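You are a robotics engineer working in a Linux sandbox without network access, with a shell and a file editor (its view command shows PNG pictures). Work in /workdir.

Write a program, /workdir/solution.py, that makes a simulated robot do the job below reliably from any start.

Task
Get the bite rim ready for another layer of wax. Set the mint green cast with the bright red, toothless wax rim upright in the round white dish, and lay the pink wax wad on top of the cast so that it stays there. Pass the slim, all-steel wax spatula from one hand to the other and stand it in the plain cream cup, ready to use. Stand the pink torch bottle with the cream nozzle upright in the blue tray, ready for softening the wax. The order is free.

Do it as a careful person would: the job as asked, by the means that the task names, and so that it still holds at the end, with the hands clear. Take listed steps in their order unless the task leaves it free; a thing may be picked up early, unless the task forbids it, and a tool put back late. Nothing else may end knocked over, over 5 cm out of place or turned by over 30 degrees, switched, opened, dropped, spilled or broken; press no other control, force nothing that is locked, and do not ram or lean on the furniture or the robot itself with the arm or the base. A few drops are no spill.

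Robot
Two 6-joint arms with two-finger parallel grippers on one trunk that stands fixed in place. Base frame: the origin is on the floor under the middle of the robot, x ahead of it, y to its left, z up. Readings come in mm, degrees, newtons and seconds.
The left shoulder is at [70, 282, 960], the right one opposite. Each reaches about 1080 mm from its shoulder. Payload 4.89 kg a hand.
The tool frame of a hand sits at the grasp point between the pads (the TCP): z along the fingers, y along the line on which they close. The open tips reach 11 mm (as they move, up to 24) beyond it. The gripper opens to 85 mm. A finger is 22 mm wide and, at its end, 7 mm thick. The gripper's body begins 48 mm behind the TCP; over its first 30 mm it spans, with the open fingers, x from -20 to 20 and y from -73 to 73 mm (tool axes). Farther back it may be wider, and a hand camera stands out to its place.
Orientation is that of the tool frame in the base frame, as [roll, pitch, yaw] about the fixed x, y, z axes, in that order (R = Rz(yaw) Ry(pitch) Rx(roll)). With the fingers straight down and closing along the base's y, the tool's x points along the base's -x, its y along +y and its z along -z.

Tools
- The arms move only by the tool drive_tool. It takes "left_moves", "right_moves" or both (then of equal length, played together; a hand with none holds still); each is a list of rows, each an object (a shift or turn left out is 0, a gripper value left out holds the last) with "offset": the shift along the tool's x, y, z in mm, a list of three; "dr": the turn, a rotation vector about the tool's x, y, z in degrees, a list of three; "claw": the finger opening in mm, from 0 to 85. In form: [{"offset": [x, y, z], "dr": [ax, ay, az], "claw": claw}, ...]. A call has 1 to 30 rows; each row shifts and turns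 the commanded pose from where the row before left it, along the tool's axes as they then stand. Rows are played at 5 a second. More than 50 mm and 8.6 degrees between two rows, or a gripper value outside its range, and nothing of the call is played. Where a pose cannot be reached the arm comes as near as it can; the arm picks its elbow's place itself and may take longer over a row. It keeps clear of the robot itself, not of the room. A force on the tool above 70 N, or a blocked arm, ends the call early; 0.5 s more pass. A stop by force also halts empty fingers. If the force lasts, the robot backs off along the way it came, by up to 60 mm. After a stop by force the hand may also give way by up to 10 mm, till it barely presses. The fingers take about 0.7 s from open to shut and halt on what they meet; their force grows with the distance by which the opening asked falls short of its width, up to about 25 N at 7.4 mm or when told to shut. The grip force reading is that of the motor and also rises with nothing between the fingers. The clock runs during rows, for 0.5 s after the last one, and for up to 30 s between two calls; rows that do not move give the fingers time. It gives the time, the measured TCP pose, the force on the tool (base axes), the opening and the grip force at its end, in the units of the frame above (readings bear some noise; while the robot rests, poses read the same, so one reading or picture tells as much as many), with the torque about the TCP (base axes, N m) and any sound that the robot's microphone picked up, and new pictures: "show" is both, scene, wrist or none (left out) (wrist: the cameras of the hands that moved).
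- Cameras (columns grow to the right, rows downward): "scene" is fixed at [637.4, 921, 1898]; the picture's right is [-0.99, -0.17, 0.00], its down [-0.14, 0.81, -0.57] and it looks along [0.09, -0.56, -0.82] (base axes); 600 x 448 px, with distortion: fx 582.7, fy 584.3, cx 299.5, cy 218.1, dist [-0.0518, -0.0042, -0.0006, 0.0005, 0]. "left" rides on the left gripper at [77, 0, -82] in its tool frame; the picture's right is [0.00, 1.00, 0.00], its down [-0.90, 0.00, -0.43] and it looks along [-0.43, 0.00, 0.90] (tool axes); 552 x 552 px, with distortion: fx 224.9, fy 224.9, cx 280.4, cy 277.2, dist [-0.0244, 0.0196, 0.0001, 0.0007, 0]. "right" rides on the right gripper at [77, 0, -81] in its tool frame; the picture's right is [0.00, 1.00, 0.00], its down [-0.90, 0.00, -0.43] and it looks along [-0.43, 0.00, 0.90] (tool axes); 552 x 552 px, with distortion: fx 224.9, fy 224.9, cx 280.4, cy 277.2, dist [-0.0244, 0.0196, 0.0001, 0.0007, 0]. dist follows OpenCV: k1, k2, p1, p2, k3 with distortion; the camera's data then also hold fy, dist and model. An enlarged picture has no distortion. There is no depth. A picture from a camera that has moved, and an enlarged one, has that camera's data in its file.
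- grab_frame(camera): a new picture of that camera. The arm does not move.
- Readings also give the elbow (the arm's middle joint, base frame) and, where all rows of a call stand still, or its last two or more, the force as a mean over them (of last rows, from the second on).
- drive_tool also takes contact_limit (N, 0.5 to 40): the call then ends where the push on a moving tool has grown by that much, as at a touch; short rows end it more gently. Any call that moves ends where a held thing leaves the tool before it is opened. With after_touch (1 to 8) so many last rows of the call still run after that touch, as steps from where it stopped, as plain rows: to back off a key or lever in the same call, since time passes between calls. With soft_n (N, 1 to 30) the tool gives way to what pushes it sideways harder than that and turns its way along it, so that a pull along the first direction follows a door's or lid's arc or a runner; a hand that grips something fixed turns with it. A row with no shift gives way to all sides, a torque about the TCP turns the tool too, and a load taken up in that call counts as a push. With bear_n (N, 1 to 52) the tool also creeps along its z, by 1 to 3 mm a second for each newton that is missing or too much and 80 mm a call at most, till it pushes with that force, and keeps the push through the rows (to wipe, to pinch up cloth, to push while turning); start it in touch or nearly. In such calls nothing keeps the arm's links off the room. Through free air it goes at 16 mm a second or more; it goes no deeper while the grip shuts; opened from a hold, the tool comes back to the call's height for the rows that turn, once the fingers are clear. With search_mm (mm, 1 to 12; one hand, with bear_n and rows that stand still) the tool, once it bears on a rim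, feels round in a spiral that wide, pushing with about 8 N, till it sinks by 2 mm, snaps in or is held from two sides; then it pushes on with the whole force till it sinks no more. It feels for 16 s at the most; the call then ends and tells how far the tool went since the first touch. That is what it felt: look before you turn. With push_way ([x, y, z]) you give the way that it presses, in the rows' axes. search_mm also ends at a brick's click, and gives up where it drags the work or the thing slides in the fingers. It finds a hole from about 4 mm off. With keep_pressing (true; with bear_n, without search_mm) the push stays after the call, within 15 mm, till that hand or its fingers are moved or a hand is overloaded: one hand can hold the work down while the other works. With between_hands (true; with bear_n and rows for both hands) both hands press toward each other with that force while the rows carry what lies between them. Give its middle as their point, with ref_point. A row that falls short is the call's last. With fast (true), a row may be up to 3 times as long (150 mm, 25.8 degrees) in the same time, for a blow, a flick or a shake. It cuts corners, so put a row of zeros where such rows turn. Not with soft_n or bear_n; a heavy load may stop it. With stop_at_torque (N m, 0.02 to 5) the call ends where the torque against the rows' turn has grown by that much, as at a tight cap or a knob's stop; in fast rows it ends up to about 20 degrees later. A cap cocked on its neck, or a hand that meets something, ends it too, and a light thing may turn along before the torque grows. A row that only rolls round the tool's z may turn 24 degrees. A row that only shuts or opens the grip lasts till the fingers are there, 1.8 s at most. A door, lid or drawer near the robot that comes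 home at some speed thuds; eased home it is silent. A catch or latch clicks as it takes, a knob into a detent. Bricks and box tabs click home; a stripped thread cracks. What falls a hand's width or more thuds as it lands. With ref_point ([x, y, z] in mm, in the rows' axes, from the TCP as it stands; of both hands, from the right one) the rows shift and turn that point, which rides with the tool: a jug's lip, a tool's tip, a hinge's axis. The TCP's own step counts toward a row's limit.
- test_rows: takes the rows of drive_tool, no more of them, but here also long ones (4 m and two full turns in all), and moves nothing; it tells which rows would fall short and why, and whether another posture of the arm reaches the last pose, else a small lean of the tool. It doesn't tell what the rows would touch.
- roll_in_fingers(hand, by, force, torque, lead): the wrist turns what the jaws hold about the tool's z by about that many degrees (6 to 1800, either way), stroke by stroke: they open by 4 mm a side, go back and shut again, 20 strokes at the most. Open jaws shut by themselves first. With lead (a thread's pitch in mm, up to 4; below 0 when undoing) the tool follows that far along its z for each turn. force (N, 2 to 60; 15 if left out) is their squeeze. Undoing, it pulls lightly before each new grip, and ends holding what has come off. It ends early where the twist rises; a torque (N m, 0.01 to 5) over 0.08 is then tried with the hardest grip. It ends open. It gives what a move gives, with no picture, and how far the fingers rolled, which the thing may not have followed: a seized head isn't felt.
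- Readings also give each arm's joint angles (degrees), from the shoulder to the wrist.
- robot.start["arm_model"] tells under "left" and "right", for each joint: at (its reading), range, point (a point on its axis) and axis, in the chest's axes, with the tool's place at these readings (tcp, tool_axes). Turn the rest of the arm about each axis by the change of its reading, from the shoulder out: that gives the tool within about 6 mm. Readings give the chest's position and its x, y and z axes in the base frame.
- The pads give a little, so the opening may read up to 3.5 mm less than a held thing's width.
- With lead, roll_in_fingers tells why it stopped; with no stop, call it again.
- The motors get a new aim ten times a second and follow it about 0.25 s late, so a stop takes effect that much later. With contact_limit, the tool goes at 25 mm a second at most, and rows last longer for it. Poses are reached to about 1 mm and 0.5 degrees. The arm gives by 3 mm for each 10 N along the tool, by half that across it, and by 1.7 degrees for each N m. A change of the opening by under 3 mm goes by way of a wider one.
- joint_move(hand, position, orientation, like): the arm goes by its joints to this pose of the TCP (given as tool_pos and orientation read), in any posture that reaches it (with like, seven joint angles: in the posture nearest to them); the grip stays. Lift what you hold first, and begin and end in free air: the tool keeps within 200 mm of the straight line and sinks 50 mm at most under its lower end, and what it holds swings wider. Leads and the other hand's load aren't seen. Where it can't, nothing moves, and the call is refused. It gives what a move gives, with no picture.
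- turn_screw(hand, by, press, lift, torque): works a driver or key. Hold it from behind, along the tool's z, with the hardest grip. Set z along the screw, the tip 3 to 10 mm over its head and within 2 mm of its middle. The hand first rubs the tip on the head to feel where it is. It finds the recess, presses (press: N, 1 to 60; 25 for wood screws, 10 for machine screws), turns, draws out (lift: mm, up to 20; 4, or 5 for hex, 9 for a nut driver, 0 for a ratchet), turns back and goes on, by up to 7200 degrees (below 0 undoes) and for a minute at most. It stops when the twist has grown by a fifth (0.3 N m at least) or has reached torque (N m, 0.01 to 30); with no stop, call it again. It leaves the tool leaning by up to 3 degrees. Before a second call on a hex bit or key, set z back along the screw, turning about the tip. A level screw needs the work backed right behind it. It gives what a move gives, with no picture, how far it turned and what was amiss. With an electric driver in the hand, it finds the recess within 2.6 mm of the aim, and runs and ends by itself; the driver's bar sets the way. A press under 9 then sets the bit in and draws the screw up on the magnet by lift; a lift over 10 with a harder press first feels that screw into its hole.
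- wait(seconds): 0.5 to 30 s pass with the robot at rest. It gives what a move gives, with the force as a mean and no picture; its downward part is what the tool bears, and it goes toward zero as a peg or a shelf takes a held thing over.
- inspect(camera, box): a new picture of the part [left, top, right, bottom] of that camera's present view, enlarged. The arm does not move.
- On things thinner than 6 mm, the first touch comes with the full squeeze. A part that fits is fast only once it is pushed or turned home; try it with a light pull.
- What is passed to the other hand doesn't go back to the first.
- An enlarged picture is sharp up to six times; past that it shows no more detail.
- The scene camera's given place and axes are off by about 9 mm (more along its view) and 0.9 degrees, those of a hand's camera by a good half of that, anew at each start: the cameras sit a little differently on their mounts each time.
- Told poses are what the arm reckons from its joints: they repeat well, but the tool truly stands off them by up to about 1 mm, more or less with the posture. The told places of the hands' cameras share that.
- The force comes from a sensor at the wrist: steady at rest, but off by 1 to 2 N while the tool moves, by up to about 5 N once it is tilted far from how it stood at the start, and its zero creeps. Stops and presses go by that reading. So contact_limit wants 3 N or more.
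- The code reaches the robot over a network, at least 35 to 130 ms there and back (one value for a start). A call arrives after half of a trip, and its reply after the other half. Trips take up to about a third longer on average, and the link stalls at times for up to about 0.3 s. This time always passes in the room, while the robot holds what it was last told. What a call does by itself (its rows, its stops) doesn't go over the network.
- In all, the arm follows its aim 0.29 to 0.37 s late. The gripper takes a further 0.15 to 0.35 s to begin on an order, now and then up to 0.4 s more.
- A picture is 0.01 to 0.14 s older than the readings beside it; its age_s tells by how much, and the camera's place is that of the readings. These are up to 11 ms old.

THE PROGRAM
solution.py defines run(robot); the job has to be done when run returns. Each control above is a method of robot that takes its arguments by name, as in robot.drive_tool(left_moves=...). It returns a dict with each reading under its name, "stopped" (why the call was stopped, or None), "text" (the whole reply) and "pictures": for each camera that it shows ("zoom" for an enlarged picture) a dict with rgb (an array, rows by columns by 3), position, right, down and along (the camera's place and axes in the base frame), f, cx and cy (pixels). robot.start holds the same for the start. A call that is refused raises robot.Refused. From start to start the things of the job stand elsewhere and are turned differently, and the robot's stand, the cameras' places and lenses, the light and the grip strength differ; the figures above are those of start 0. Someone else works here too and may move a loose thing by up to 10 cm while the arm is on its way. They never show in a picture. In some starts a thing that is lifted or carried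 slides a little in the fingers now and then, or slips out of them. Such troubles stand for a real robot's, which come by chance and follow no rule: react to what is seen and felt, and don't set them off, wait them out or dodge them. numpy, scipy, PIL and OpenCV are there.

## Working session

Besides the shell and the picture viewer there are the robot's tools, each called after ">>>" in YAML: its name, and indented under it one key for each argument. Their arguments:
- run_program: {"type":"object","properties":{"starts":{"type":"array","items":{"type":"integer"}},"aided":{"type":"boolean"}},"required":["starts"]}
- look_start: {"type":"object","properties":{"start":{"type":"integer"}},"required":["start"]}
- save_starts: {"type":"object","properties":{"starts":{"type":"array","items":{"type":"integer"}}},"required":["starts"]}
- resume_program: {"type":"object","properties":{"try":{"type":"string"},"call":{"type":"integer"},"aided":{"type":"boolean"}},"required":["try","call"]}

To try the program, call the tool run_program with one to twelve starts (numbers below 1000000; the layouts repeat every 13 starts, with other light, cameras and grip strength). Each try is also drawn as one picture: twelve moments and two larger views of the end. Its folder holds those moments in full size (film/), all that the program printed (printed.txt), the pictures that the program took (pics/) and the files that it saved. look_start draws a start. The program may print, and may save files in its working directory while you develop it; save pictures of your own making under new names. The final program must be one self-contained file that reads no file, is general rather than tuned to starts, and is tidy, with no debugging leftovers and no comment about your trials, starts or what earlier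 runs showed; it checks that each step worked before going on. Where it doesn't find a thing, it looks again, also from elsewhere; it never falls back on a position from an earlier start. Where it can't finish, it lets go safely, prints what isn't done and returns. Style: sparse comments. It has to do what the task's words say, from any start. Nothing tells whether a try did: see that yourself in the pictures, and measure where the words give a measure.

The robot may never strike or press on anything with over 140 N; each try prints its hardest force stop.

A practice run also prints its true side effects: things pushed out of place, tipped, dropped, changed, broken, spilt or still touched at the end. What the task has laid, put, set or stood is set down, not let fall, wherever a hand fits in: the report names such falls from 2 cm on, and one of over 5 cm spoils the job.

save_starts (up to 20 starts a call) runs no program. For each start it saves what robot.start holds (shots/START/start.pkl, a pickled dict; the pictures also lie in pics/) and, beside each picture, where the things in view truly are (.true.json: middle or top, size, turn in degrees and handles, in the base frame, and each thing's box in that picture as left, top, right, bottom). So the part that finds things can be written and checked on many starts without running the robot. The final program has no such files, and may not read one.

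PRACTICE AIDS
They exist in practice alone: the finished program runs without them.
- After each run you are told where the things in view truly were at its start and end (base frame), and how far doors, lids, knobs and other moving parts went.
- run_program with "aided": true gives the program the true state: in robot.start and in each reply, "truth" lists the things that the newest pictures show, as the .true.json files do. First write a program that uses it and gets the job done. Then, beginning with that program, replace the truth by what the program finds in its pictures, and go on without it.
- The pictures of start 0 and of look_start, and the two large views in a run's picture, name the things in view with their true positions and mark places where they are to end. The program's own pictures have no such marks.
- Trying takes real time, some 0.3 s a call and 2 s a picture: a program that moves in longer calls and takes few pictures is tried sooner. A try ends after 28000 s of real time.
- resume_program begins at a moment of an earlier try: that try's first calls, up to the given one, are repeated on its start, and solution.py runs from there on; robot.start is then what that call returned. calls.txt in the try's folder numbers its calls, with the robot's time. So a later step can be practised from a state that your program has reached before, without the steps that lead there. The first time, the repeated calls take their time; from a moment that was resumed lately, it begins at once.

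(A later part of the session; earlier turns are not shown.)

```bash
cd /workdir && sed -n 1,460p solution.py
```

```text
"""Set out a bite rim for its next layer of wax: cast, wax wad, spatula and torch.

Lengths are in mm and angles in degrees, in the base frame.
A tool pose is [x, y, z, yaw, tilt, lean]; with tilt and lean 0 the fingers point down.
A thing's place is [x, y, z of its foot, yaw].
"""
import contextlib
import itertools
from collections import namedtuple

import cv2
import numpy as np
from scipy import ndimage
from scipy.optimize import least_squares, minimize
from scipy.spatial.distance import cdist
from scipy.spatial.transform import Rotation

TOP = 750.0
ROD = 165
DOWN = np.diag([-1.0, 1.0, -1.0])

# Upright prisms: half length, half width, corner radius, height.
SIZE = {
    "cast": (8, 8, 26, 31),
    "wad": (9, 2, 11, 20),
    "spatula": (80, 0, 3, 6),
    "torch": (0, 0, 26, 149),
    "dish": (0, 0, 47, 16),
    "cup": (0, 0, 34, 95),
    "tray": (72, 47, 8, 30),
}

HOMES = {"torch": "tray", "cast": "dish", "wad": "cast", "spatula": "cup"}
# Where a thing's foot comes to rest, from the foot of what takes it and in that one's axes.
SEAT = {"tray": (0, 0, 4), "dish": (0, 0, 4), "cast": (-3, -3, 17), "cup": (0, 0, 5)}

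# What stands at the back of the bench, from the middle of the wooden board's front edge:
# x, y, half depth, half width, corner radius, bottom, top.
FURNITURE = np.array([
    [165, -69, 0, 0, 44, 0, 40],        # spirit lamp
    [172, -55, 0, 20, 22, 0, 95],       # its flame and the spoon above
    [170, 25, 0, 0, 34, 0, 62],         # tin of burs
    [152, -209, 6, 24, 0, 0, 6],        # wax strip
    [200, -215, 45, 45, 0, 0, 14],      # pens and lighter
    [285, 0, 100, 400, 0, 0, 42],       # front row of cases
    [315, 0, 100, 400, 0, 0, 400],      # piles behind them
    [213, 370, 0, 0, 48, 0, 160],       # phone
    [282, 0, 100, 420, 0, 212, 900],    # shelf with its notes
    [285, 400, 100, 20, 0, 0, 900],     # its side walls
    [285, -440, 100, 60, 0, 0, 900],
], float)


class Trouble(Exception):
    """A step did not work; the hands are to be cleared and the step tried afresh."""


class Elsewhere(Trouble):
    """A thing has turned up some way from where it was expected."""


def wrap(angle, period=360):
    return (angle + period / 2) % period - period / 2


def heading(yaw):
    yaw = np.radians(yaw)
    return np.stack([np.cos(yaw), np.sin(yaw), np.zeros_like(yaw)], -1)


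def turned(points, yaw):
    return np.asarray(points, float) @ Rotation.from_euler("z", yaw, degrees=True).as_matrix().T


def ramp(x, zero, one):
    return np.clip((x - zero) / (one - zero), 0, 1)


def distance_to_prisms(points, prisms):
    """Signed distance to the nearest of the prisms [x, y, yaw, half x, half y, radius, bottom, top]."""
    nearest = np.full(points.shape[:-1], np.inf)
    for x, y, yaw, half_x, half_y, radius, bottom, top in prisms:
        c, s, _ = heading(yaw)
        dx, dy, z = points[..., 0] - x, points[..., 1] - y, points[..., 2]
        u, v = np.abs(c * dx + s * dy) - half_x, np.abs(c * dy - s * dx) - half_y
        side = np.hypot(np.maximum(u, 0), np.maximum(v, 0)) + np.minimum(np.maximum(u, v), 0) - radius
        rise = np.maximum(z - top, bottom - z)
        gap = np.hypot(np.maximum(side, 0), np.maximum(rise, 0)) + np.minimum(np.maximum(side, rise), 0)
        nearest = np.minimum(nearest, gap)
    return nearest


def furniture(bench):
    return [(bench[0] + x, bench[1] + y, 0, hx, hy, r, TOP + z0 if z0 else 0, TOP + z1)
            for x, y, hx, hy, r, z0, z1 in FURNITURE]


def beneath(points):
    """The spots just over the worktop that lie under the points."""
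    return np.concatenate([points[..., :2], np.full(points.shape[:-1] + (1,), TOP + 2)], -1)


def on_worktop(xy, bench, margin):
    """Whether the points lie on the free part of the table or the board."""
    x, y = xy[..., 0] - bench[0], xy[..., 1] - bench[1]
    table = (x > margin - 280) & (x < 10) & (y > margin - 280) & (y < 620)
    board = (x > 0) & (y > margin - 400) & (y < 520) & (x < 185)
    return (table | board) & (distance_to_prisms(beneath(xy), furniture(bench)) > margin)


def tip_reach(opening):
    """How far the finger tips stand beyond the TCP."""
    return np.interp(opening, [0, 20, 40, 60, 85], [24.7, 25, 23.5, 20, 12])


def hand_spheres(opening):
    """The gripper as spheres [x, y, z, radius] in the tool frame."""
    tip, y = tip_reach(opening), opening / 2
    crank_y, crank_z = np.interp(opening, [0, 85], [50, 62]), np.interp(opening, [0, 85], [-66, -88])
    quarter = [(7, y + 4, tip - 4, 4.5), (4, y + 7, tip - 14, 8), (4, y + 7, tip - 28, 8),
               (6, y + 6, tip - 46, 12), (6, y + 20, tip - 52, 15), (6, crank_y, crank_z + 16, 15),
               (6, crank_y, crank_z, 16), (1, 17, -69, 21)]
    paired = [(sx * x, sy * y, z, r) for x, y, z, r in quarter for sx in (1, -1) for sy in (1, -1)]
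    body = [(0, 0, z, 42) for z in (-115, -155, -195)] + [(0, 0, -255, 50)]
    box = [(-42, 0, -95, 20), (-42, 0, -113, 20)]
    camera = [(55, 0, -108, 10), (82, 0, -95, 21)]
    return np.array(paired + body + box + camera, float)


# ---------------------------------------------------------------- seeing

class View:
    """An undistorted picture with its camera; fix is the camera's error in place and angle, gain its white balance."""

    def __init__(self, picture, fix, gain=1.0, blockers=()):
        self.picture, self.gain = picture, gain
        axes = np.array([picture["right"], picture["down"], picture["along"]], float).T
        self.eye = picture["position"] + axes @ fix[:3]
        self.axes = axes @ Rotation.from_rotvec(fix[3:], degrees=True).as_matrix()
        self.f, self.centre = picture["f"], np.array([picture["cx"], picture["cy"]])
        self.blockers, self.maps = blockers, {}

    def pixel(self, points):
        seen = (np.asarray(points, float) - self.eye) @ self.axes
        return self.centre + self.f * seen[..., :2] / np.maximum(seen[..., 2:], 1.0)

    def point(self, pixels, z):
        rays = np.concatenate([(pixels - self.centre) / self.f, np.ones((len(pixels), 1))], 1) @ self.axes.T
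        return self.eye + rays * (z - self.eye[2]) / rays[:, 2:]

    def map(self, name):
        """Per pixel: a log brightness, or how well it fits a colour (0 to 1); NaN where the robot hides it."""
        if not self.maps:
            log = np.log(cv2.GaussianBlur(np.float32(self.picture["rgb"] * self.gain), (0, 0), 0.8) + 6)
            hidden = np.zeros(log.shape[:2], np.uint8)
            circle = heading(np.arange(0, 360, 30))
            ball = np.concatenate([circle, np.roll(circle, 1, 1), np.roll(circle, 2, 1)])
            for *centre, radius in self.blockers:
                if (centre - self.eye) @ self.axes[:, 2] > radius + 8:
                    outline = self.pixel(centre + ball * (radius + 2))
                    cv2.fillConvexPoly(hidden, cv2.convexHull(np.int32(outline)), 1)
            log[hidden > 0] = np.nan
            a, b = log[..., 0] - log[..., 1], log[..., 2] - log[..., 1]
            # An overexposed red or blue reads paler than it is.
            clipped = ramp(np.float32(self.picture["rgb"]), 240, 250)
            a += 0.6 * np.maximum(a - 0.1, 0) * clipped[..., 0]
            b += 1.5 * np.maximum(b - 0.06, 0) * clipped[..., 2] * (a < 0)
            self.maps = {"a": a, "b": b, "green": log[..., 1].copy(), "pale": log.min(2)}
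        if name not in self.maps:
            self.maps[name] = COLOURS[name](self.maps["a"], self.maps["b"]).astype(np.float32)
        return self.maps[name]

    def flat(self, name, grid, offset):
        """The map sampled at the grid's places, shifted by offset (z from the floor)."""
        frame = np.array([grid.across, grid.along, np.append(grid.corner, 0) + offset - self.eye]) @ self.axes
        lens = np.array([[self.f, 0, self.centre[0]], [0, self.f, self.centre[1]], [0, 0, 1]])
        return cv2.warpPerspective(self.map(name), lens @ frame.T, grid.shape[::-1],
                                   flags=cv2.INTER_LINEAR | cv2.WARP_INVERSE_MAP, borderValue=np.nan)


class Grid:
    """Level places around a centre; the row number grows along yaw."""

    def __init__(self, centre, half, step, yaw=0.0):
        count = np.ceil(np.broadcast_to(half, 2) / step).astype(int)
        self.shape, self.step = tuple(2 * count + 1), step
        self.along, self.across = step * heading(yaw), step * heading(yaw + 90)
        self.corner = centre[:2] - (count[0] * self.along + count[1] * self.across)[:2]

    def place(self, row, column):
        return self.corner + np.multiply.outer(row, self.along[:2]) + np.multiply.outer(column, self.across[:2])

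    def places(self):
        return self.place(*np.indices(self.shape))

    def peaks(self, score, apart):
        score = np.nan_to_num(score)
        highest = cv2.dilate(score, np.ones((int(apart / self.step) | 1,) * 2))
        return [(self.place(row, column), float(score[row, column]))
                for row, column in np.argwhere((score == highest) & (score > max(0.3 * score.max(), 0.02)))]


# a = log(red / green), b = log(blue / green)
COLOURS = {
    "red": lambda a, b: ramp(a, 0.3, 0.6) * ramp(b / np.maximum(a, 0.1), 0.4, 0.25) * ramp(b, -0.3, -0.17),
    "magenta": lambda a, b: ramp(a, 0.18, 0.35) * ramp(b / np.maximum(a, 0.1), 0.22, 0.38),
    "wax": lambda a, b: ramp(a, 0.12, 0.26) * ramp(a, 0.68, 0.56) * ramp(np.abs(b + 0.01), 0.12, 0.06),
    "palate": lambda a, b: np.maximum(COLOURS["magenta"](a, b), COLOURS["wax"](a, b)),
    "mint": lambda a, b: ramp(a, -0.11, -0.19) * ramp(b, 0.12, 0.04),
    "blue": lambda a, b: ramp(b - a, 0.2, 0.35) * ramp(b, 0.08, 0.16),
    "rose": lambda a, b: ramp(a, 0.0, 0.06) * ramp(a, 0.5, 0.35) * ramp(np.abs(b - 0.015), 0.085, 0.045),
    "cream": lambda a, b: ramp(a, -0.04, 0.0) * ramp(a, 0.22, 0.14) * ramp(b, 0.02, -0.02) * ramp(b, -0.25, -0.16),
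    "white": lambda a, b: ramp(np.abs(a + 0.01), 0.05, 0.03) * ramp(np.abs(b - 0.025), 0.07, 0.045),
    "wood": lambda a, b: ramp(b, -0.12, -0.22) * ramp(a, -0.02, 0.06),
    "steel": lambda a, b: ramp(a, -0.065, -0.04) * ramp(a, 0.45, 0.3) * ramp(b, -0.22, -0.12) * ramp(b - a, 0.2, 0.12),
    "table": lambda a, b: ramp(np.abs(a + 0.1), 0.07, 0.045) * ramp(np.abs(b + 0.02), 0.1, 0.06),
}


def outline(half_x, half_y, radius):
    ring = heading(np.arange(9, 360, 18))[:, :2]
    return ring * radius + np.sign(ring) * [half_x, half_y]


def slices(colour, polygon, bottom, top, taper=1.0, step=2.5):
    count = int(np.ceil((top - bottom) / step)) + 1
    return [(z, colour, np.array(polygon, float) * k)
            for z, k in zip(np.linspace(bottom, top, count), np.linspace(1, taper, count))]


def mirrored(half):
    return half + [(x, -y) for x, y in reversed(half)]


CAST_BASE = mirrored([(-29.5, 18), (-26, 27), (-18, 30.5), (-2, 31.5), (10, 28.5), (20, 21.5), (27, 10), (29.5, 2)])
CAST_RIM = [(-12, -31), (0, -29.5), (10, -26.5), (20, -20), (27, -11), (29, -2), (28, 6), (23, 15),
            (14, 6), (17, -3), (15, -10), (9, -17), (0, -20), (-13, -22)]

# Level slices (height, colour, outline), to be painted from the bottom up.
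MODELS = {name: sorted(parts, key=lambda part: part[0]) for name, parts in {
    "cast": slices("mint", CAST_BASE, 0, 10, 0.98)
    + slices("mint", mirrored([(-29, 18), (-25, 26), (-12, 28), (8, 22), (20, 10)]), 12, 17, 0.97)
    + slices("palate", [(-13, -25), (-20, 14), (10, 14), (19, 3), (19, -8), (8, -20)], 17.1, 17.1)
    + slices("red", CAST_RIM, 13, 30.5)
    + slices("red", [(-3, 15), (0, 27), (10, 24), (7, 13)], 14, 30.5)
    + slices("mint", outline(5, 0, 6) + [-15, 20], 18, 28)
    + slices("mint", outline(0, 0, 4) + [11, 14], 18, 28),
    "wad": [(z, "wax", outline(9, 2, 11 - inset)) for z, inset in
            ((0.5, 5), (2, 2.5), (5, 0.8), (8, 0), (12, 0), (15, 0.8), (18, 2.5), (19.5, 5))],
    "tray": slices("blue", outline(70, 45, 8), 0, 30, 1.03, 10),
    "torch": slices("rose", outline(0, 0, 22), 1, 5, 1.14, 4) + slices("rose", outline(0, 0, 25), 9, 84, step=8)
    + slices("rose", outline(0, 0, 25), 85, 102, 0.7, 4)
    + slices("cream", outline(0, 0, 14), 104, 118, step=4) + slices("wood", outline(0, 0, 12), 120, 124, 0.8),
}.items()}
SYMMETRY = {"cast": 360, "wad": 180, "tray": 180, "spatula": 180, "torch": 0, "dish": 0, "cup": 0}
RINGS = {"dish": (46, 16), "cup": (31.7, 95)}
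# A sighting counts from the first score on; from the second on, no better one is looked for.
SURE = {"cast": 0.55, "wad": 0.6, "tray": 0.55, "torch": 0.62, "dish": 0.55, "cup": 0.6, "spatula": 0.62}
CERTAIN = 0.76


class Painter:
    """Paints a thing's model over a patch of a view and says how well the colours agree."""

    def __init__(self, view, name, place, margin=22):
        self.view, model = view, MODELS[name]
        self.colours = sorted({colour for _, colour, _ in model})
        self.points = np.concatenate([np.column_stack([polygon, np.full(len(polygon), z)]) for z, _, polygon in model])
        ends = np.cumsum([len(polygon) for _, _, polygon in model])
        self.parts = [(end - len(polygon), end, self.colours.index(colour) + 1)
                      for end, (_, colour, polygon) in zip(ends, model)]
        radius = np.hypot(self.points[:, 0], self.points[:, 1]).max() + margin
        box = view.pixel(place[:3] + np.array(list(itertools.product(
            (-radius, radius), (-radius, radius), (0, self.points[:, 2].max())))))
        size = view.picture["rgb"].shape[1::-1]
        self.origin, end = np.clip(box.min(0), -100, size), np.clip(box.max(0), 0, np.add(size, 100))
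        self.scale = 150 / max(np.sqrt(np.prod(np.maximum(end - self.origin, 1))), 75)
        self.shape = tuple(np.maximum((end - self.origin) * self.scale, 2).astype(int))[::-1]
        shrink = self.scale * np.column_stack([np.eye(2), -self.origin])
        maps = [cv2.warpAffine(view.map(colour), shrink, self.shape[::-1], borderValue=np.nan)
                for colour in self.colours]
        self.seen = ~np.isnan(maps[0])
        self.maps = np.nan_to_num([np.full_like(maps[0], 0.5), *maps])
        if name == "wad":  # highlights leave holes in its colour
            disc = cv2.getStructuringElement(cv2.MORPH_ELLIPSE, (9, 9))
            self.maps[1] = cv2.morphologyEx(self.maps[1], cv2.MORPH_CLOSE, disc)
        self.gain = (2 * self.maps - 1) * self.seen

    def labels(self, place, swing=0.0):
        turn = Rotation.from_euler("yz", [swing, place[3]], degrees=True).as_matrix()
        pixels = (self.view.pixel(self.points @ turn.T + place[:3]) - self.origin) * self.scale
        pixels = np.int32(np.clip(pixels, -2000, 2000) * 16)
        labels = np.zeros(self.shape, np.uint8)
        for start, end, label in self.parts:
            cv2.fillPoly(labels, [pixels[start:end]], label, shift=4)
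        return labels

    def misfit(self, place, swing=0.0):
        return -float(np.take_along_axis(self.gain, self.labels(place, swing)[None], 0).sum())

    def score(self, place):
        labels = self.labels(place)
        inside = labels > 0
        if (inside & self.seen).sum() < 0.5 * inside.sum() + 10:
            return 0.0
        around = (cv2.dilate(labels, np.ones((13, 13))) > 0) & (cv2.dilate(labels, np.ones((5, 5))) == 0) & self.seen
        parts = [((labels == i) & self.seen, self.maps[i]) for i in range(1, len(self.maps))]
        fit = np.average([fits[part].mean() if part.any() else 0 for part, fits in parts],
                         weights=[np.sqrt(part.sum()) for part, _ in parts])
        spill = max(parts, key=lambda pair: pair[0].sum())[1][around].mean() if around.any() else 0
        return float(fit * (1 - 0.7 * spill))


def settle(cost, start, moves, rounds=(1.0, -0.4), tries=120):
    """The nearby minimum of cost, from start along the given moves."""
    moves = np.array(moves, float)
    simplex = np.vstack([np.zeros(len(moves)), np.eye(len(moves))])
    for size in rounds:
        start = start + minimize(lambda x: cost(start + x @ moves), simplex[0], method="Nelder-Mead", options={
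            "initial_simplex": size * simplex, "xatol": 0.04, "fatol": np.inf, "maxfev": tries}).x @ moves
    return start


def fit_model(view, name, place):
    painter = Painter(view, name, place)
    moves = np.array([[4, 0, 0, 0], [0, 4, 0, 0], [0, 0, 0, 10]][:3 if SYMMETRY[name] else 2])
    starts = [settle(painter.misfit, np.append(place[:3], yaw), moves, [1.8], 30)
              for yaw in range(0, SYMMETRY[name] or 1, 45)]
    place = settle(painter.misfit, min(starts, key=painter.misfit), moves)
    return place, painter.score(place)


def mean_seen(layers, least=0.5):
    """The mean over the layers that are not hidden; it counts for less where many are."""
    layers = np.array(layers)
    return np.nansum(layers, 0) / np.maximum((~np.isnan(layers)).sum(0), least * len(layers))


def on_circle(view, colour, grid, radius, z, count=8):
    """How much of a level circle about each of the grid's places shows the colour."""
    return mean_seen([view.flat(colour, grid, radius * way + [0, 0, z])
                      for way in heading(np.arange(count) * 360 / count)], 0.6)


def blob_score(view, name, grid, z):
    def ring(colour, radius, height, count=8):
        return on_circle(view, colour, grid, radius, z + height, count)

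    if name == "cast":
        return np.sqrt(ring("red", 20, 26, 16) * ring("mint", 26, 10, 16)) * (0.6 + 2 * ring("palate", 6, 17))
    if name == "wad":
        return (ring("wax", 3, 10, 4) + ring("wax", 9, 10)) / 2 - ring("wax", 29, 10, 12)
    if name == "tray":
        return sum(ring("blue", radius, 15, 16) for radius in (25, 50, 62)) / 3 * (1 - ring("blue", 110, 15, 16))
    body = sum(ring("rose", 20, height) for height in (3, 30, 60, 85)) / 4
    return body * (0.3 + ring("wood", 8, 122) + ring("cream", 10, 111)) * (1.2 - ring("rose", 40, 0, 12)) / 2


def ring_score(view, name, grid, z):
    """How clearly a bright rim of the thing's radius shows at the thing's height, around the thing's colour."""
    radius, height = RINGS[name]
    layers = []
    for way in heading(np.arange(0, 360, 9)):
        inner, rim, outer = (view.flat("pale", grid, (radius + d) * way + [0, 0, z + height]) for d in (-3.5, 0, 3))
        layer = np.clip((rim - outer) / 0.15, -0.5, 1) + 0.1 * np.clip(rim - outer, 0, 1)
        layers.append(layer if name == "dish" else (layer + np.clip((rim - inner) / 0.1, -0.5, 1)) / 2)
    if name == "dish":
        return (mean_seen(layers, 0.45) * ramp(on_circle(view, "white", grid, radius - 6, z + height, 20), 0.1, 0.6)
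                * ramp(on_circle(view, "white", grid, radius + 16, z + height / 2, 20), 0.9, 0.4))
    wall = sum(on_circle(view, "cream", grid, 0.7 * radius, z + share * height) for share in (0.25, 0.6, 1)) / 3
    return mean_seen(layers, 0.7) * ramp(wall, 0.2, 0.7)


def fit_ring(view, name, place):
    for half, step in ((6, 1.0), (1.5, 0.25)):
        grid = Grid(place, half, step)
        score = ndimage.gaussian_filter(ring_score(view, name, grid, place[2]), 0.5 / step)
        place = np.append(grid.place(*np.unravel_index(score.argmax(), score.shape)), [place[2], 0])
    return place, float(score.max())


def line_score(view, name, grid, z):
    """How clearly a slim rod of the spatula's length lies along the grid's rows."""
    def span(mm):
        return int(mm / grid.step) | 1

    bright = view.flat("green", grid, [0, 0, z + 3])
    hidden = np.isnan(bright)
    bright = cv2.blur(np.nan_to_num(bright, nan=5), (1, span(12)))
    ridge = sum(cv2.morphologyEx(bright, kind, np.ones((1, span(8))))
                for kind in (cv2.MORPH_BLACKHAT, cv2.MORPH_TOPHAT))
    steel = cv2.blur(np.nan_to_num(view.flat("steel", grid, [0, 0, z + 3])), (span(4), span(6)))
    ridge = np.clip(cv2.blur(ridge, (span(4), 1)) / 0.16, 0, 1) * ramp(steel, 0.3, 0.7)
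    ridge[cv2.dilate(np.uint8(hidden), np.ones((span(12), span(8)))) > 0] = 0
    rod, longer = (cv2.blur(ridge, (1, span(length)), borderType=cv2.BORDER_CONSTANT) for length in (163, 215))
    beyond = (215 * longer - 163 * rod) / 52
    flanks = (np.roll(rod, span(9), 1) + np.roll(rod, -span(9), 1)) / 2
    return rod - 0.6 * beyond - 0.6 * flanks


def fit_rod(view, name, place):
    """The spatula's line first, then its ends; along it all edges run lengthwise, and both sides look alike."""
    def strip(colour, grid):
        return view.flat(colour, grid, [0, 0, place[2] + 3])

    def slopes(grid):
        return np.gradient(cv2.GaussianBlur(strip("green", grid), (0, 0), 0.8))

    def aligned(yaw):
        grid = Grid(place, (70, 14), 0.5, yaw)
        across = np.clip(np.nan_to_num(slopes(grid)[1]), -0.1, 0.1)
        edges = np.abs(cv2.blur(across, (1, 61))).mean(0)
        column = np.convolve(edges, np.ones(15), "same").argmax()
        near = np.abs(np.arange(len(edges)) - column) <= 8
        centre = np.average(np.nonzero(near)[0], weights=edges[near] + 1e-9)
        return edges[near].sum(), np.append(grid.place(grid.shape[0] // 2, centre), [place[2], yaw])

    for turns in (np.arange(-9, 10, 1.5), np.arange(-1.5, 1.6, 0.25)):
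        place = max((aligned(place[3] + turn) for turn in turns), key=lambda pair: pair[0])[1]
        grid = Grid(place, (150, 4.5), 0.5, place[3])
        along, across = np.abs(slopes(grid))
        grain = ramp(np.convolve((across - along).mean(1), np.ones(5) / 5, "same"), 0, 0.015)
        row = np.convolve(np.nan_to_num(grain - 0.5), np.ones(2 * ROD), "same").argmax()
        place = np.append(grid.place(row, grid.shape[1] // 2), place[2:])
    offset = np.abs(np.arange(len(grain)) - row) / 2
    body, beyond = np.nan_to_num(grain[offset < 80]), np.nan_to_num(grain[(offset > 88) & (offset < 105)], nan=0.5)
    grid = Grid(place, (70, 11), 1.0, place[3])
    sides = [strip(colour, grid) for colour in ("a", "b", "green")]
    unlike = np.nan_to_num([side[:, :4].mean(1) - side[:, -4:].mean(1) for side in sides]).mean(1) / [0.1, 0.1, 0.8]
    steel = np.nan_to_num(strip("steel", grid)[:, 10:13]).mean()
    shape = body.mean() * (1 - 0.6 * beyond.mean())
    return place, float(shape * ramp(np.linalg.norm(unlike), 1.2, 0.5) * ramp(steel, 0.3, 0.7))


def detect(view, name, bench, centre, half):
    """Likely places for the thing within half of centre and at its height, with their scores, the best first."""
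    if name == "spatula":
        rough, fit, count = line_score, fit_rod, 8
        grids = {yaw: Grid(centre, 1.4 * half + np.array([115, 14]), 1.5, yaw) for yaw in np.arange(0, 180, 2.0)}
    else:
        rough, fit, count = (ring_score, fit_ring, 3) if name in RINGS else (blob_score, fit_model, 4)
        grids = {0: Grid(centre, half, 2.0 if name in RINGS else 3.0)}
    peaks = [(np.append(xy, [centre[2], yaw]), score) for yaw, grid in grids.items()
             for xy, score in grid.peaks(rough(view, name, grid, centre[2]), 30)]
    starts = []
    for place, _ in sorted(peaks, key=lambda pair: -pair[1]):
        if (len(starts) < count and np.abs(place[:2] - centre[:2]).max() <= half and on_worktop(place, bench, 12)
                and all(np.linalg.norm((place - other)[:2]) > 20 for other in starts)):
            starts.append(place)
    fits = [fit(view, name, place) for place in starts]
    return sorted([pair for pair in fits if on_worktop(pair[0], bench, 8)], key=lambda pair: -pair[1])


def filled(view, cup):
    """The share of the cup's mouth that shows sharp edges; an empty cup is smooth inside."""
    grid = Grid(cup, 28, 0.5)
    bright = cv2.GaussianBlur(view.flat("green", grid, [0, 0, cup[2] + RINGS["cup"][1]]), (0, 0), 1)
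    mouth = np.linalg.norm(grid.places() - cup[:2], axis=-1) < 25
    return float((np.hypot(*np.gradient(bright))[mouth] > 0.035).mean())
```

```bash
cd /workdir && sed -n 460,900p solution.py
```

```text
def white_balance(view, table):
    """The gains that give the table around this spot its grey green."""
    grid = Grid(table, (40, 270), 4.0)
    a, b = (np.nanmedian(view.flat(name, grid, [0, 0, TOP])) for name in "ab")
    return view.gain * np.exp(np.nan_to_num([-0.09 - a, 0, -0.015 - b]))


def find_bench(views):
    """The middle of the wooden board's front edge, and how well the views bear it out."""
    grid = Grid(np.array([780.0, 0.0]), (260, 300), 3.0)

    def band(colour, xs, ys):
        return mean_seen([view.flat(colour, grid, [x, y, TOP]) for view in views for x in xs for y in ys], 0.3)

    edge = np.arange(-260, 400, 30)
    front = band("wood", [5], edge) * band("table", [-5, -30], edge)
    depth = np.arange(15, 150, 15)
    ends = (band("wood", depth, [394, 380]) * band("table", depth, [406, 420])
            + band("wood", depth, [-394, -380]) * (1 - band("wood", depth, [-406, -420]))) / 2
    score = ndimage.gaussian_filter(front * (0.2 + ends), 1)
    return grid.place(*np.unravel_index(score.argmax(), score.shape)), float(score.max())


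def matching_pixels(first, second, grid):
    """Pairs of pixels that show the same spot of the worktop."""
    patch, shift = 18, 32
    pictures, valid = [], 1
    for view in (first, second):
        flat = view.flat("green", grid, [0, 0, TOP + 1])
        valid = valid & cv2.erode(np.uint8(~np.isnan(flat)), np.ones((2 * patch + 5,) * 2))
        flat = np.nan_to_num(flat, nan=5)
        pictures.append(cv2.GaussianBlur(flat, (0, 0), 1) - cv2.GaussianBlur(flat, (0, 0), 6))
    reach = patch + shift
    mask = np.pad(valid[reach:-reach, reach:-reach], reach)
    corners = cv2.goodFeaturesToTrack(pictures[0], 300, 0.02, 12, mask=mask, blockSize=15)
    pairs = []
    for x, y in [] if corners is None else corners.reshape(-1, 2).astype(int):
        match = cv2.matchTemplate(pictures[1][y - reach:y + reach + 1, x - reach:x + reach + 1],
                                  pictures[0][y - patch:y + patch + 1, x - patch:x + patch + 1], cv2.TM_CCOEFF_NORMED)
        i, j = np.unravel_index(match.argmax(), match.shape)
        if match[i, j] > 0.8 and 0 < min(i, j) and max(i, j) < 2 * shift:
            di, dj = ((p - q) / (2 * (p + q - 2 * m) - 1e-9)
                      for p, m, q in (match[i - 1:i + 2, j], match[i, j - 1:j + 2]))
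            spots = grid.place(y, x), grid.place(y + i + di - shift, x + j + dj - shift)
            pairs.append([view.pixel(np.append(spot, TOP + 1)) for view, spot in zip((first, second), spots)])
    return np.array(pairs).reshape(-1, 2, 2)


def calibrate(views, centre):
    """The camera error that makes its views of the worktop agree, and the fewest agreeing spots of any view."""
    grid = Grid(centre, (130, 210), 0.6)
    fix = np.zeros(6)
    for _ in range(2):
        fixed = [View(view.picture, fix, view.gain, view.blockers) for view in views]
        pairs = {(i, j): matching_pixels(fixed[i], fixed[j], grid)
                 for i, j in itertools.combinations(range(len(views)), 2)}

        def gaps(x):
            cameras = [View(view.picture, x) for view in views]
            return [(cameras[i].point(pixels[:, 0], TOP + 1) - cameras[j].point(pixels[:, 1], TOP + 1))[:, :2]
                    for (i, j), pixels in pairs.items()]

        for scale in (3, 0.4):
            fix = least_squares(lambda x: np.r_[np.concatenate(gaps(x)).ravel(), x[:3] / 10, x[3:]], fix,
                                loss="cauchy", f_scale=scale).x
    agree = {pair: (np.linalg.norm(gap, axis=1) < 1).sum() for pair, gap in zip(pairs, gaps(fix))}
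    return fix, min(sum(count for pair, count in agree.items() if i in pair) for i in range(len(views)))


# ---------------------------------------------------------------- moving

# A held thing: its foot and the spheres of its outline in the tool frame, its yaw against the hand's, its width.
Load = namedtuple("Load", "name foot turn spheres width")


def ask(robot, control, **arguments):
    try:
        return getattr(robot, control)(**arguments)
    except robot.Refused as refusal:
        raise Trouble(f"{control} was refused: {refusal}") from refusal


def cheapest(options, surcharge):
    """Of the (price, option) pairs, the option that costs least with its surcharge, and that cost."""
    chosen, least = None, np.inf
    for price, option in sorted(options, key=lambda pair: pair[0]):
        if price >= least:
            break
        cost = price + surcharge(option)
        if cost < least:
            chosen, least = option, cost
    return chosen, least


def attitude(poses):
    angles = np.asarray(poses, float)[..., [4, 5, 3]] * [-1, 1, 1]
    matrices = Rotation.from_euler("yxz", angles.reshape(-1, 3), degrees=True).as_matrix()
    return matrices.reshape(angles.shape + (3,)) @ DOWN


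def pose_with(point, angles, in_tool):
    """The pose with these angles that brings the spot in_tool to the point."""
    pose = np.r_[point, angles].astype(float)
    return shifted(pose, -attitude(pose) @ in_tool)


def shifted(pose, shift):
    return pose + np.r_[shift, 0, 0, 0]


def raised(pose, height):
    return shifted(pose, [0, 0, height])


def backed(pose, distance):
    return shifted(pose, -distance * attitude(pose)[:, 2])


def between(waypoints, step, turn=8.0):
    poses = [waypoints[0]]
    for a, b in zip(waypoints, waypoints[1:]):
        count = np.ceil(max(np.linalg.norm((b - a)[:3]) / step, np.abs(b - a)[3:].sum() / turn) - 1e-3)
        poses.extend(np.linspace(a, b, int(count) + 1)[1:])
    return np.array(poses)


def in_base(poses, spheres):
    centres = poses[..., None, :3] + spheres[:, :3] @ np.swapaxes(attitude(poses), -1, -2)
    return np.concatenate([centres, np.broadcast_to(spheres[:, 3:], centres.shape[:-1] + (1,))], -1)


def arm_at(sign, poses):
    """For each pose the spheres of wrist and forearm, and how far (in mm or degrees) the arm is from its limits."""
    axes = attitude(poses)
    shoulder = np.array([60.0, 420 * sign, 960])
    wrist = poses[:, :3] - 242 * axes[..., 2] - shoulder
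    bearing = np.degrees(np.arctan2(wrist[:, 1], wrist[:, 0])
                         + sign * np.arcsin(134 / np.maximum(np.hypot(wrist[:, 0], wrist[:, 1]), 134)))
    ahead, aside = heading(bearing), heading(bearing + 90)
    link = np.cross(aside, axes[..., 2])
    bend = np.linalg.norm(link, axis=1)
    knuckle = wrist + 100 * link / bend[:, None]
    far, high = (knuckle * ahead).sum(1), knuckle[:, 2]
    span = np.hypot(far, high)
    rise = np.arctan2(high, far) + np.arccos(np.clip((span ** 2 + 425 ** 2 - 392 ** 2) / (850 * span), -1, 1))
    elbow = 425 * (ahead * np.cos(rise)[:, None] + np.outer(np.sin(rise), [0, 0, 1]))
    outer = knuckle + 127 * sign * aside
    centres = [wrist, knuckle, (knuckle + outer) / 2] + [outer + k * (elbow - outer) for k in np.linspace(0, 1, 6)]
    spheres = np.concatenate([shoulder + np.stack(centres, 1), np.full((len(poses), len(centres), 1), 52.0)], -1)
    roll = np.degrees(np.arctan2((link * axes[..., 1]).sum(1), (link * axes[..., 0]).sum(1)))
    roll = wrap(roll - (poses[:, 3] - bearing)) + poses[:, 3] - bearing
    over_table = shoulder[2] + high - TOP - 92
    return spheres, np.min([808 - span, span - 200, 168 - np.abs(roll), 100 * (bend - 0.35), over_table], 0)


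class Hand:
    """One arm with its gripper and camera."""

    def __init__(self, robot, readings, side):
        self.robot, self.readings, self.side = robot, readings, side
        self.sign = 1 if side == "left" else -1
        self.yaw, self.load, self.fix, self.gain = 0.0, None, np.zeros(6), 1.0
        self.first_picture, self.first_pose = robot.start["pictures"][side], self.pose

    @property
    def pose(self):
        axes = Rotation.from_euler("xyz", self.readings[self.side + "_orientation"], degrees=True).as_matrix()
        back, lean, yaw = Rotation.from_matrix(axes @ DOWN).as_euler("yxz", degrees=True)
        return np.r_[self.readings[self.side + "_tool_pos"], self.yaw + wrap(yaw - self.yaw), -back, lean]

    @property
    def opening(self):
        return self.readings[self.side + "_opening"]

    @property
    def load_place(self):
        return np.r_[self.pose[:3] + attitude(self.pose) @ self.load.foot, self.pose[3] + self.load.turn]

    def holds(self, width):
        return self.readings[self.side + "_grasp_force"] > 3 and self.opening > max(0.5 * width - 1.5, 0.8)

    def spheres(self, poses=None, opening=None, loaded=True):
        """Hand, load and arm as spheres in the base frame, and the arm's slack, for each of the poses."""
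        poses = np.atleast_2d(self.pose if poses is None else poses)
        own = hand_spheres(self.opening if opening is None else opening)
        if self.load and loaded:
            own = np.vstack([own, self.load.spheres])
        arm, slack = arm_at(self.sign, poses)
        return np.concatenate([in_base(poses, own), arm], 1), slack

    def camera(self):
        """The camera as it stands now, without a picture."""
        first, turn = self.first_picture, attitude(self.pose) @ attitude(self.first_pose).T
        return View({**first, **{axis: turn @ first[axis] for axis in ("right", "down", "along")},
                     "position": self.pose[:3] + turn @ (first["position"] - self.first_pose[:3])}, self.fix)

    def play(self, rows, **options):
        reply = ask(self.robot, "drive_tool", **{self.side + "_moves": rows}, **options)
        self.readings.update(reply)
        self.yaw = self.pose[3]
        return reply["stopped"]

    def follow(self, waypoints, step, claw=None, **options):
        """Drives through the waypoints; returns whether a touch ended the move."""
        poses = between([self.pose, *waypoints], step)
        axes = attitude(poses)
        rows = [{"offset": (axes[i].T @ (poses[i + 1] - poses[i])[:3]).tolist(),
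                 "dr": Rotation.from_matrix(axes[i].T @ axes[i + 1]).as_rotvec(degrees=True).tolist()}
                for i in range(len(poses) - 1)] + [{"offset": [0, 0, 0]}]
        if claw is not None:
            rows[0]["claw"] = float(claw)
        for first in range(0, len(rows), 30):
            aim = poses[min(first + 30, len(poses) - 1)]
            self.yaw = (self.yaw + aim[3]) / 2
            stopped = self.play(rows[first:first + 30], **options)
            if self.load and not self.holds(self.load.width):
                raise Trouble(f"the {self.load.name} slipped from the {self.side} hand")
            if stopped and ("blocked" in stopped or "left the tool" in stopped or "contact_limit" not in options):
                raise Trouble(f"the {self.side} arm was {stopped}")
            if stopped:
                return True
            if np.abs(self.pose - aim).max() > 8:
                raise Trouble(f"the {self.side} arm fell short of its aim")
        return False

    def go(self, *waypoints, step=45, claw=None):
        self.follow(waypoints, min(step, 28) if self.load else step, claw)

    def feel(self, goal, step=8, limit=4):
        """A slow straight move that ends at a touch; returns whether there was one."""
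        return self.follow([goal], step, contact_limit=limit)

    def grip(self, opening):
        self.play([{"claw": float(np.clip(opening, 0, 85))}, {"offset": [0, 0, 0]}])

    def let_go(self, room):
        self.load = None
        self.grip(self.opening + room)


class Bench:
    """What is known of the bench and its things, and the ways between them."""

    def __init__(self, hands):
        self.hands, self.origin, self.places = hands, None, {}

    def other(self, hand):
        return next(other for other in self.hands if other is not hand)

    def depth_in(self, home, place):
        """How far the place lies inside the outline of the home."""
        return -float(distance_to_prisms(np.append(place[:2], TOP), [self.prism(home)[:6] + (0, 2 * TOP)]))

    def floor(self, name, place):
        """The height of what lies under the thing at this place."""
        for home in ("cast", "dish", "tray"):
            if name in HOMES and home != name and home in self.places and self.depth_in(home, place) > 8:
                return self.places[home][2] + SEAT[home][2]
        return TOP + (place[0] > self.origin[0])

    def prism(self, name):
        x, y, z, yaw = self.places[name]
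        half_x, half_y, radius, height = SIZE[name]
        if name == "spatula" and "cup" in self.places and self.depth_in("cup", (x, y)) > 0:
            half_x, radius, height = 0, 60, 165
        return x, y, yaw, half_x, half_y, radius, TOP, z + height

    def prisms(self, skip=()):
        skip = set(skip) | {hand.load.name for hand in self.hands if hand.load}
        table = [] if "table" in skip else [(self.origin[0], 0, 0, 280, 2000, 0, 0, TOP)]
        return furniture(self.origin) + table + [self.prism(name) for name in self.places if name not in skip]

    def room_under(self, points):
        return distance_to_prisms(beneath(points), self.prisms(["table"]))

    def gaps(self, hand, poses, opening=None, skip=()):
        """For each pose, how far the arm is from everything else; -inf where it cannot take the pose."""
        spheres, slack = hand.spheres(poses, opening, "load" not in skip)
        gaps = (distance_to_prisms(spheres[..., :3], self.prisms(skip)) - spheres[..., 3]).min(1)
        if "arm" not in skip:
            other = self.other(hand).spheres()[0][0]
            apart = cdist(spheres[..., :3].reshape(-1, 3), other[:, :3]) - other[:, 3]
            gaps = np.minimum(gaps, (apart.min(1).reshape(len(gaps), -1) - spheres[..., 3]).min(1) / 2)
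        return np.where(slack > 0, np.minimum(gaps, 16 + slack / 2), -np.inf)

    def risk(self, hand, waypoints, opening=None, skip=()):
        gap = self.gaps(hand, between(waypoints, 15), opening, skip).min()
        return 200 * ramp(gap, 25, 0) ** 2 if gap > 1 else np.inf

    def route(self, hand, goal, opening=None):
        """Two waypoints on the way to the goal: high for an empty hand, low and over free worktop with a load."""
        start = hand.pose
        aside = heading(np.degrees(np.arctan2(*(goal - start)[1::-1])) + 90)
        bends = [k * aside for k in (0, 50, -50, 100, -100, 160, -160)] + [np.array([-90, 0, 0])]
        plans = []
        for lift, bend, share in itertools.product((0, 15, 30, 55, 90, 130, 190), bends, (0, 0.15, 0.35)):
            vias = [np.r_[(near + share * (far - near))[:3] + bend, near[3:]]
                    for near, far in ((start, goal), (goal, start))]
            for via in vias:
                via[2] = max(via[2], min(start[2], goal[2]) + lift)
            poses = between([start, *vias, goal], 14, 6)
            steps = np.r_[0, np.linalg.norm(np.diff(poses, axis=0), axis=1)]
            if hand.load:
                feet = poses[:, :3] + attitude(poses) @ hand.load.foot
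                price = (1 + (feet[:, 2] - TOP) / 30 + 20 * ~on_worktop(feet, self.origin, 30)
                         + 10 * ramp(self.room_under(feet) - hand.load.width / 2, 18, 0))
            else:
                price = 1 + 3 * ramp(poses[:, 2], 930, 860)
            plans.append((steps @ price, (vias, poses, steps)))
        least = min(1, self.gaps(hand, start, opening)[0] - 1.5)

        def risk(plan):
            gaps = self.gaps(hand, plan[1], opening)
            return 60 * plan[2] @ ramp(gaps, 26 if hand.load else 30, 0) ** 2 if (gaps[1:] > least).all() else np.inf

        plan, _ = cheapest(plans, risk)
        if plan is None:
            raise Trouble(f"no free way for the {hand.side} hand")
        return plan[0]

    def move(self, hand, goal, opening=None):
        widest = None if opening is None else max(opening, hand.opening)
        hand.go(*self.route(hand, goal, widest), goal, claw=opening)

    def park(self, hand):
        rest = np.array([540, 400 * hand.sign, 1070, -50 * hand.sign, 38, 0], float)
        if not hand.load and np.abs(hand.pose - rest).max() > 10:
            self.move(hand, rest, 85)


# ---------------------------------------------------------------- finding

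NOTHING = (None, 0.0)


class Eyes:
    """Finds the bench and its things with the two hand cameras."""

    def __init__(self, robot, bench):
        self.robot, self.bench = robot, bench

    def view(self, hand, centre=None, radius=0, height=0, load_hides=True):
        """A new picture, whole or enlarged about a spot; None if that spot is out of sight."""
        camera = hand.camera()
        size = np.array(camera.picture["rgb"].shape[1::-1])
        low, high = np.zeros(2), size
        if centre is not None:
            corners = list(itertools.product((-radius, radius), (-radius, radius), (0, height)))
            pixels = camera.pixel(centre[:3] + corners)
            middle = camera.pixel(centre[:3] + [0, 0, height / 2])
            if (middle < 10).any() or (middle > size - 10).any():
                return None
            half = np.clip(np.abs(pixels - middle).max(), 46, size.min() / 2)
            low = np.clip(middle - half, 0, size - 2 * half)
            high = low + 2 * half
        reply = ask(self.robot, "inspect", camera=hand.side, box=[int(edge) for edge in (*low, *high)])
        blockers = np.vstack([each.spheres(loaded=load_hides)[0][0] for each in self.bench.hands])
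        return View(reply["pictures"]["zoom"], hand.fix, hand.gain, blockers)

    def find_bench(self):
        """Finds the bench, and for each camera its white balance and how it sits on the hand."""
        hands = self.bench.hands

        def measure(views, origin):
            for hand, view in zip(hands, views):
                hand.gain = white_balance(view, origin + [-110, 100])
            return find_bench([View(view.picture, hand.fix, hand.gain, view.blockers)
                               for hand, view in zip(hands, views)])

        for x, y, tilt in ((610, 200, 20), (570, 280, 10), (610, 130, 30)):
            for hand in hands:
                hand.go(np.array([x, y * hand.sign + 40, 1070, 0, tilt, 0], float), claw=85)
            views = [self.view(hand) for hand in hands]
            origin, score = measure(views, measure(views, np.array([770.0, 0.0]))[0])
            if score > 0.1:
                self.bench.origin = origin
                for hand in reversed(hands):
                    self.calibrate(hand)
                self.bench.origin, _ = measure(views, origin)
                return
        raise Trouble("the bench is not in sight")

    def calibrate(self, hand):
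        """Measures how the camera sits on the hand, from three or more views of the mat."""
        mat = np.r_[self.bench.origin + [70, -20], TOP]
        self.bench.park(self.bench.other(hand))
        views = []
        for aside, yaw in ((-50, 0), (90, 0), (20, -60), (20, 20), (60, -40)):
            yaw *= hand.sign
            pose = np.r_[mat + [0, aside * hand.sign, 195] - 135 * heading(yaw), yaw, 18, 0]
            while self.bench.gaps(hand, pose)[0] < 25 and pose[0] > 450:
                pose[:2] += [-8, 3 * hand.sign]
            self.bench.move(hand, pose)
            views.append(self.view(hand, mat - [20, 0, 0], 115))
            if len(views) >= 3:
                hand.fix, agreeing = calibrate(views, mat)
                if agreeing > 40:
                    return

    def look_down(self, hand, spot, distance, yaw):
        """Brings the camera over the spot, as steeply and as near to the yaw as there is room."""
        self.bench.park(self.bench.other(hand))
        sight = np.array([77 - 0.17 * distance, 0, distance - 82])
        poses = [(abs(turn) + 3 * abs(tilt), pose_with(spot[:3], [yaw + turn, tilt, 0], sight))
                 for turn in range(-90, 91, 15) for tilt in range(-10, 51, 10)]
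        pose, _ = cheapest(poses, lambda pose: self.bench.risk(hand, [pose], 85))
        if pose is None:
            raise Trouble(f"the {hand.side} hand has no room to look")
        self.bench.move(hand, pose, 85)

    def sighting(self, name, hand, centre):
        """The thing's place and score, from a picture enlarged about where it is thought to be."""
        half_x, half_y, radius, height = SIZE[name]
        view = self.view(hand, centre, np.hypot(half_x, half_y) + radius + 25, height)
        place, score = next(iter(detect(view, name, self.bench.origin, centre, 25) if view else []), NOTHING)
        # A part view of the tray fits many places equally well.
        if name == "tray" and score and Painter(view, name, centre).score(centre) > score - 0.03:
            return centre, score
        return place, score

    def best_sighting(self, name, hand, view, centre, half):
        """The best of the likely places in a wide view, each judged in an enlarged picture."""
        best = NOTHING
        for place, score in detect(view, name, self.bench.origin, np.append(centre[:2], TOP), half)[:3] if view else []:
            if score > 0.7 * SURE[name] and best[1] < CERTAIN:
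                place[2] = self.bench.floor(name, place)
                best = max(best, self.sighting(name, hand, place), key=lambda pair: pair[1])
        return best

    def locate(self, name, hand):
        """Finds the thing at or near its last place, without moving an arm; returns whether it was found."""
        last = self.bench.places[name]
        for hand in (hand, self.bench.other(hand)):
            place, score = self.sighting(name, hand, last)
            if 0.75 * SURE[name] < score < SURE[name] and np.linalg.norm((place - last)[:2]) < 6:
                return True
            if score < SURE[name]:
                place, score = self.best_sighting(name, hand, self.view(hand, last, 170), last, 130)
            if score >= SURE[name]:
```

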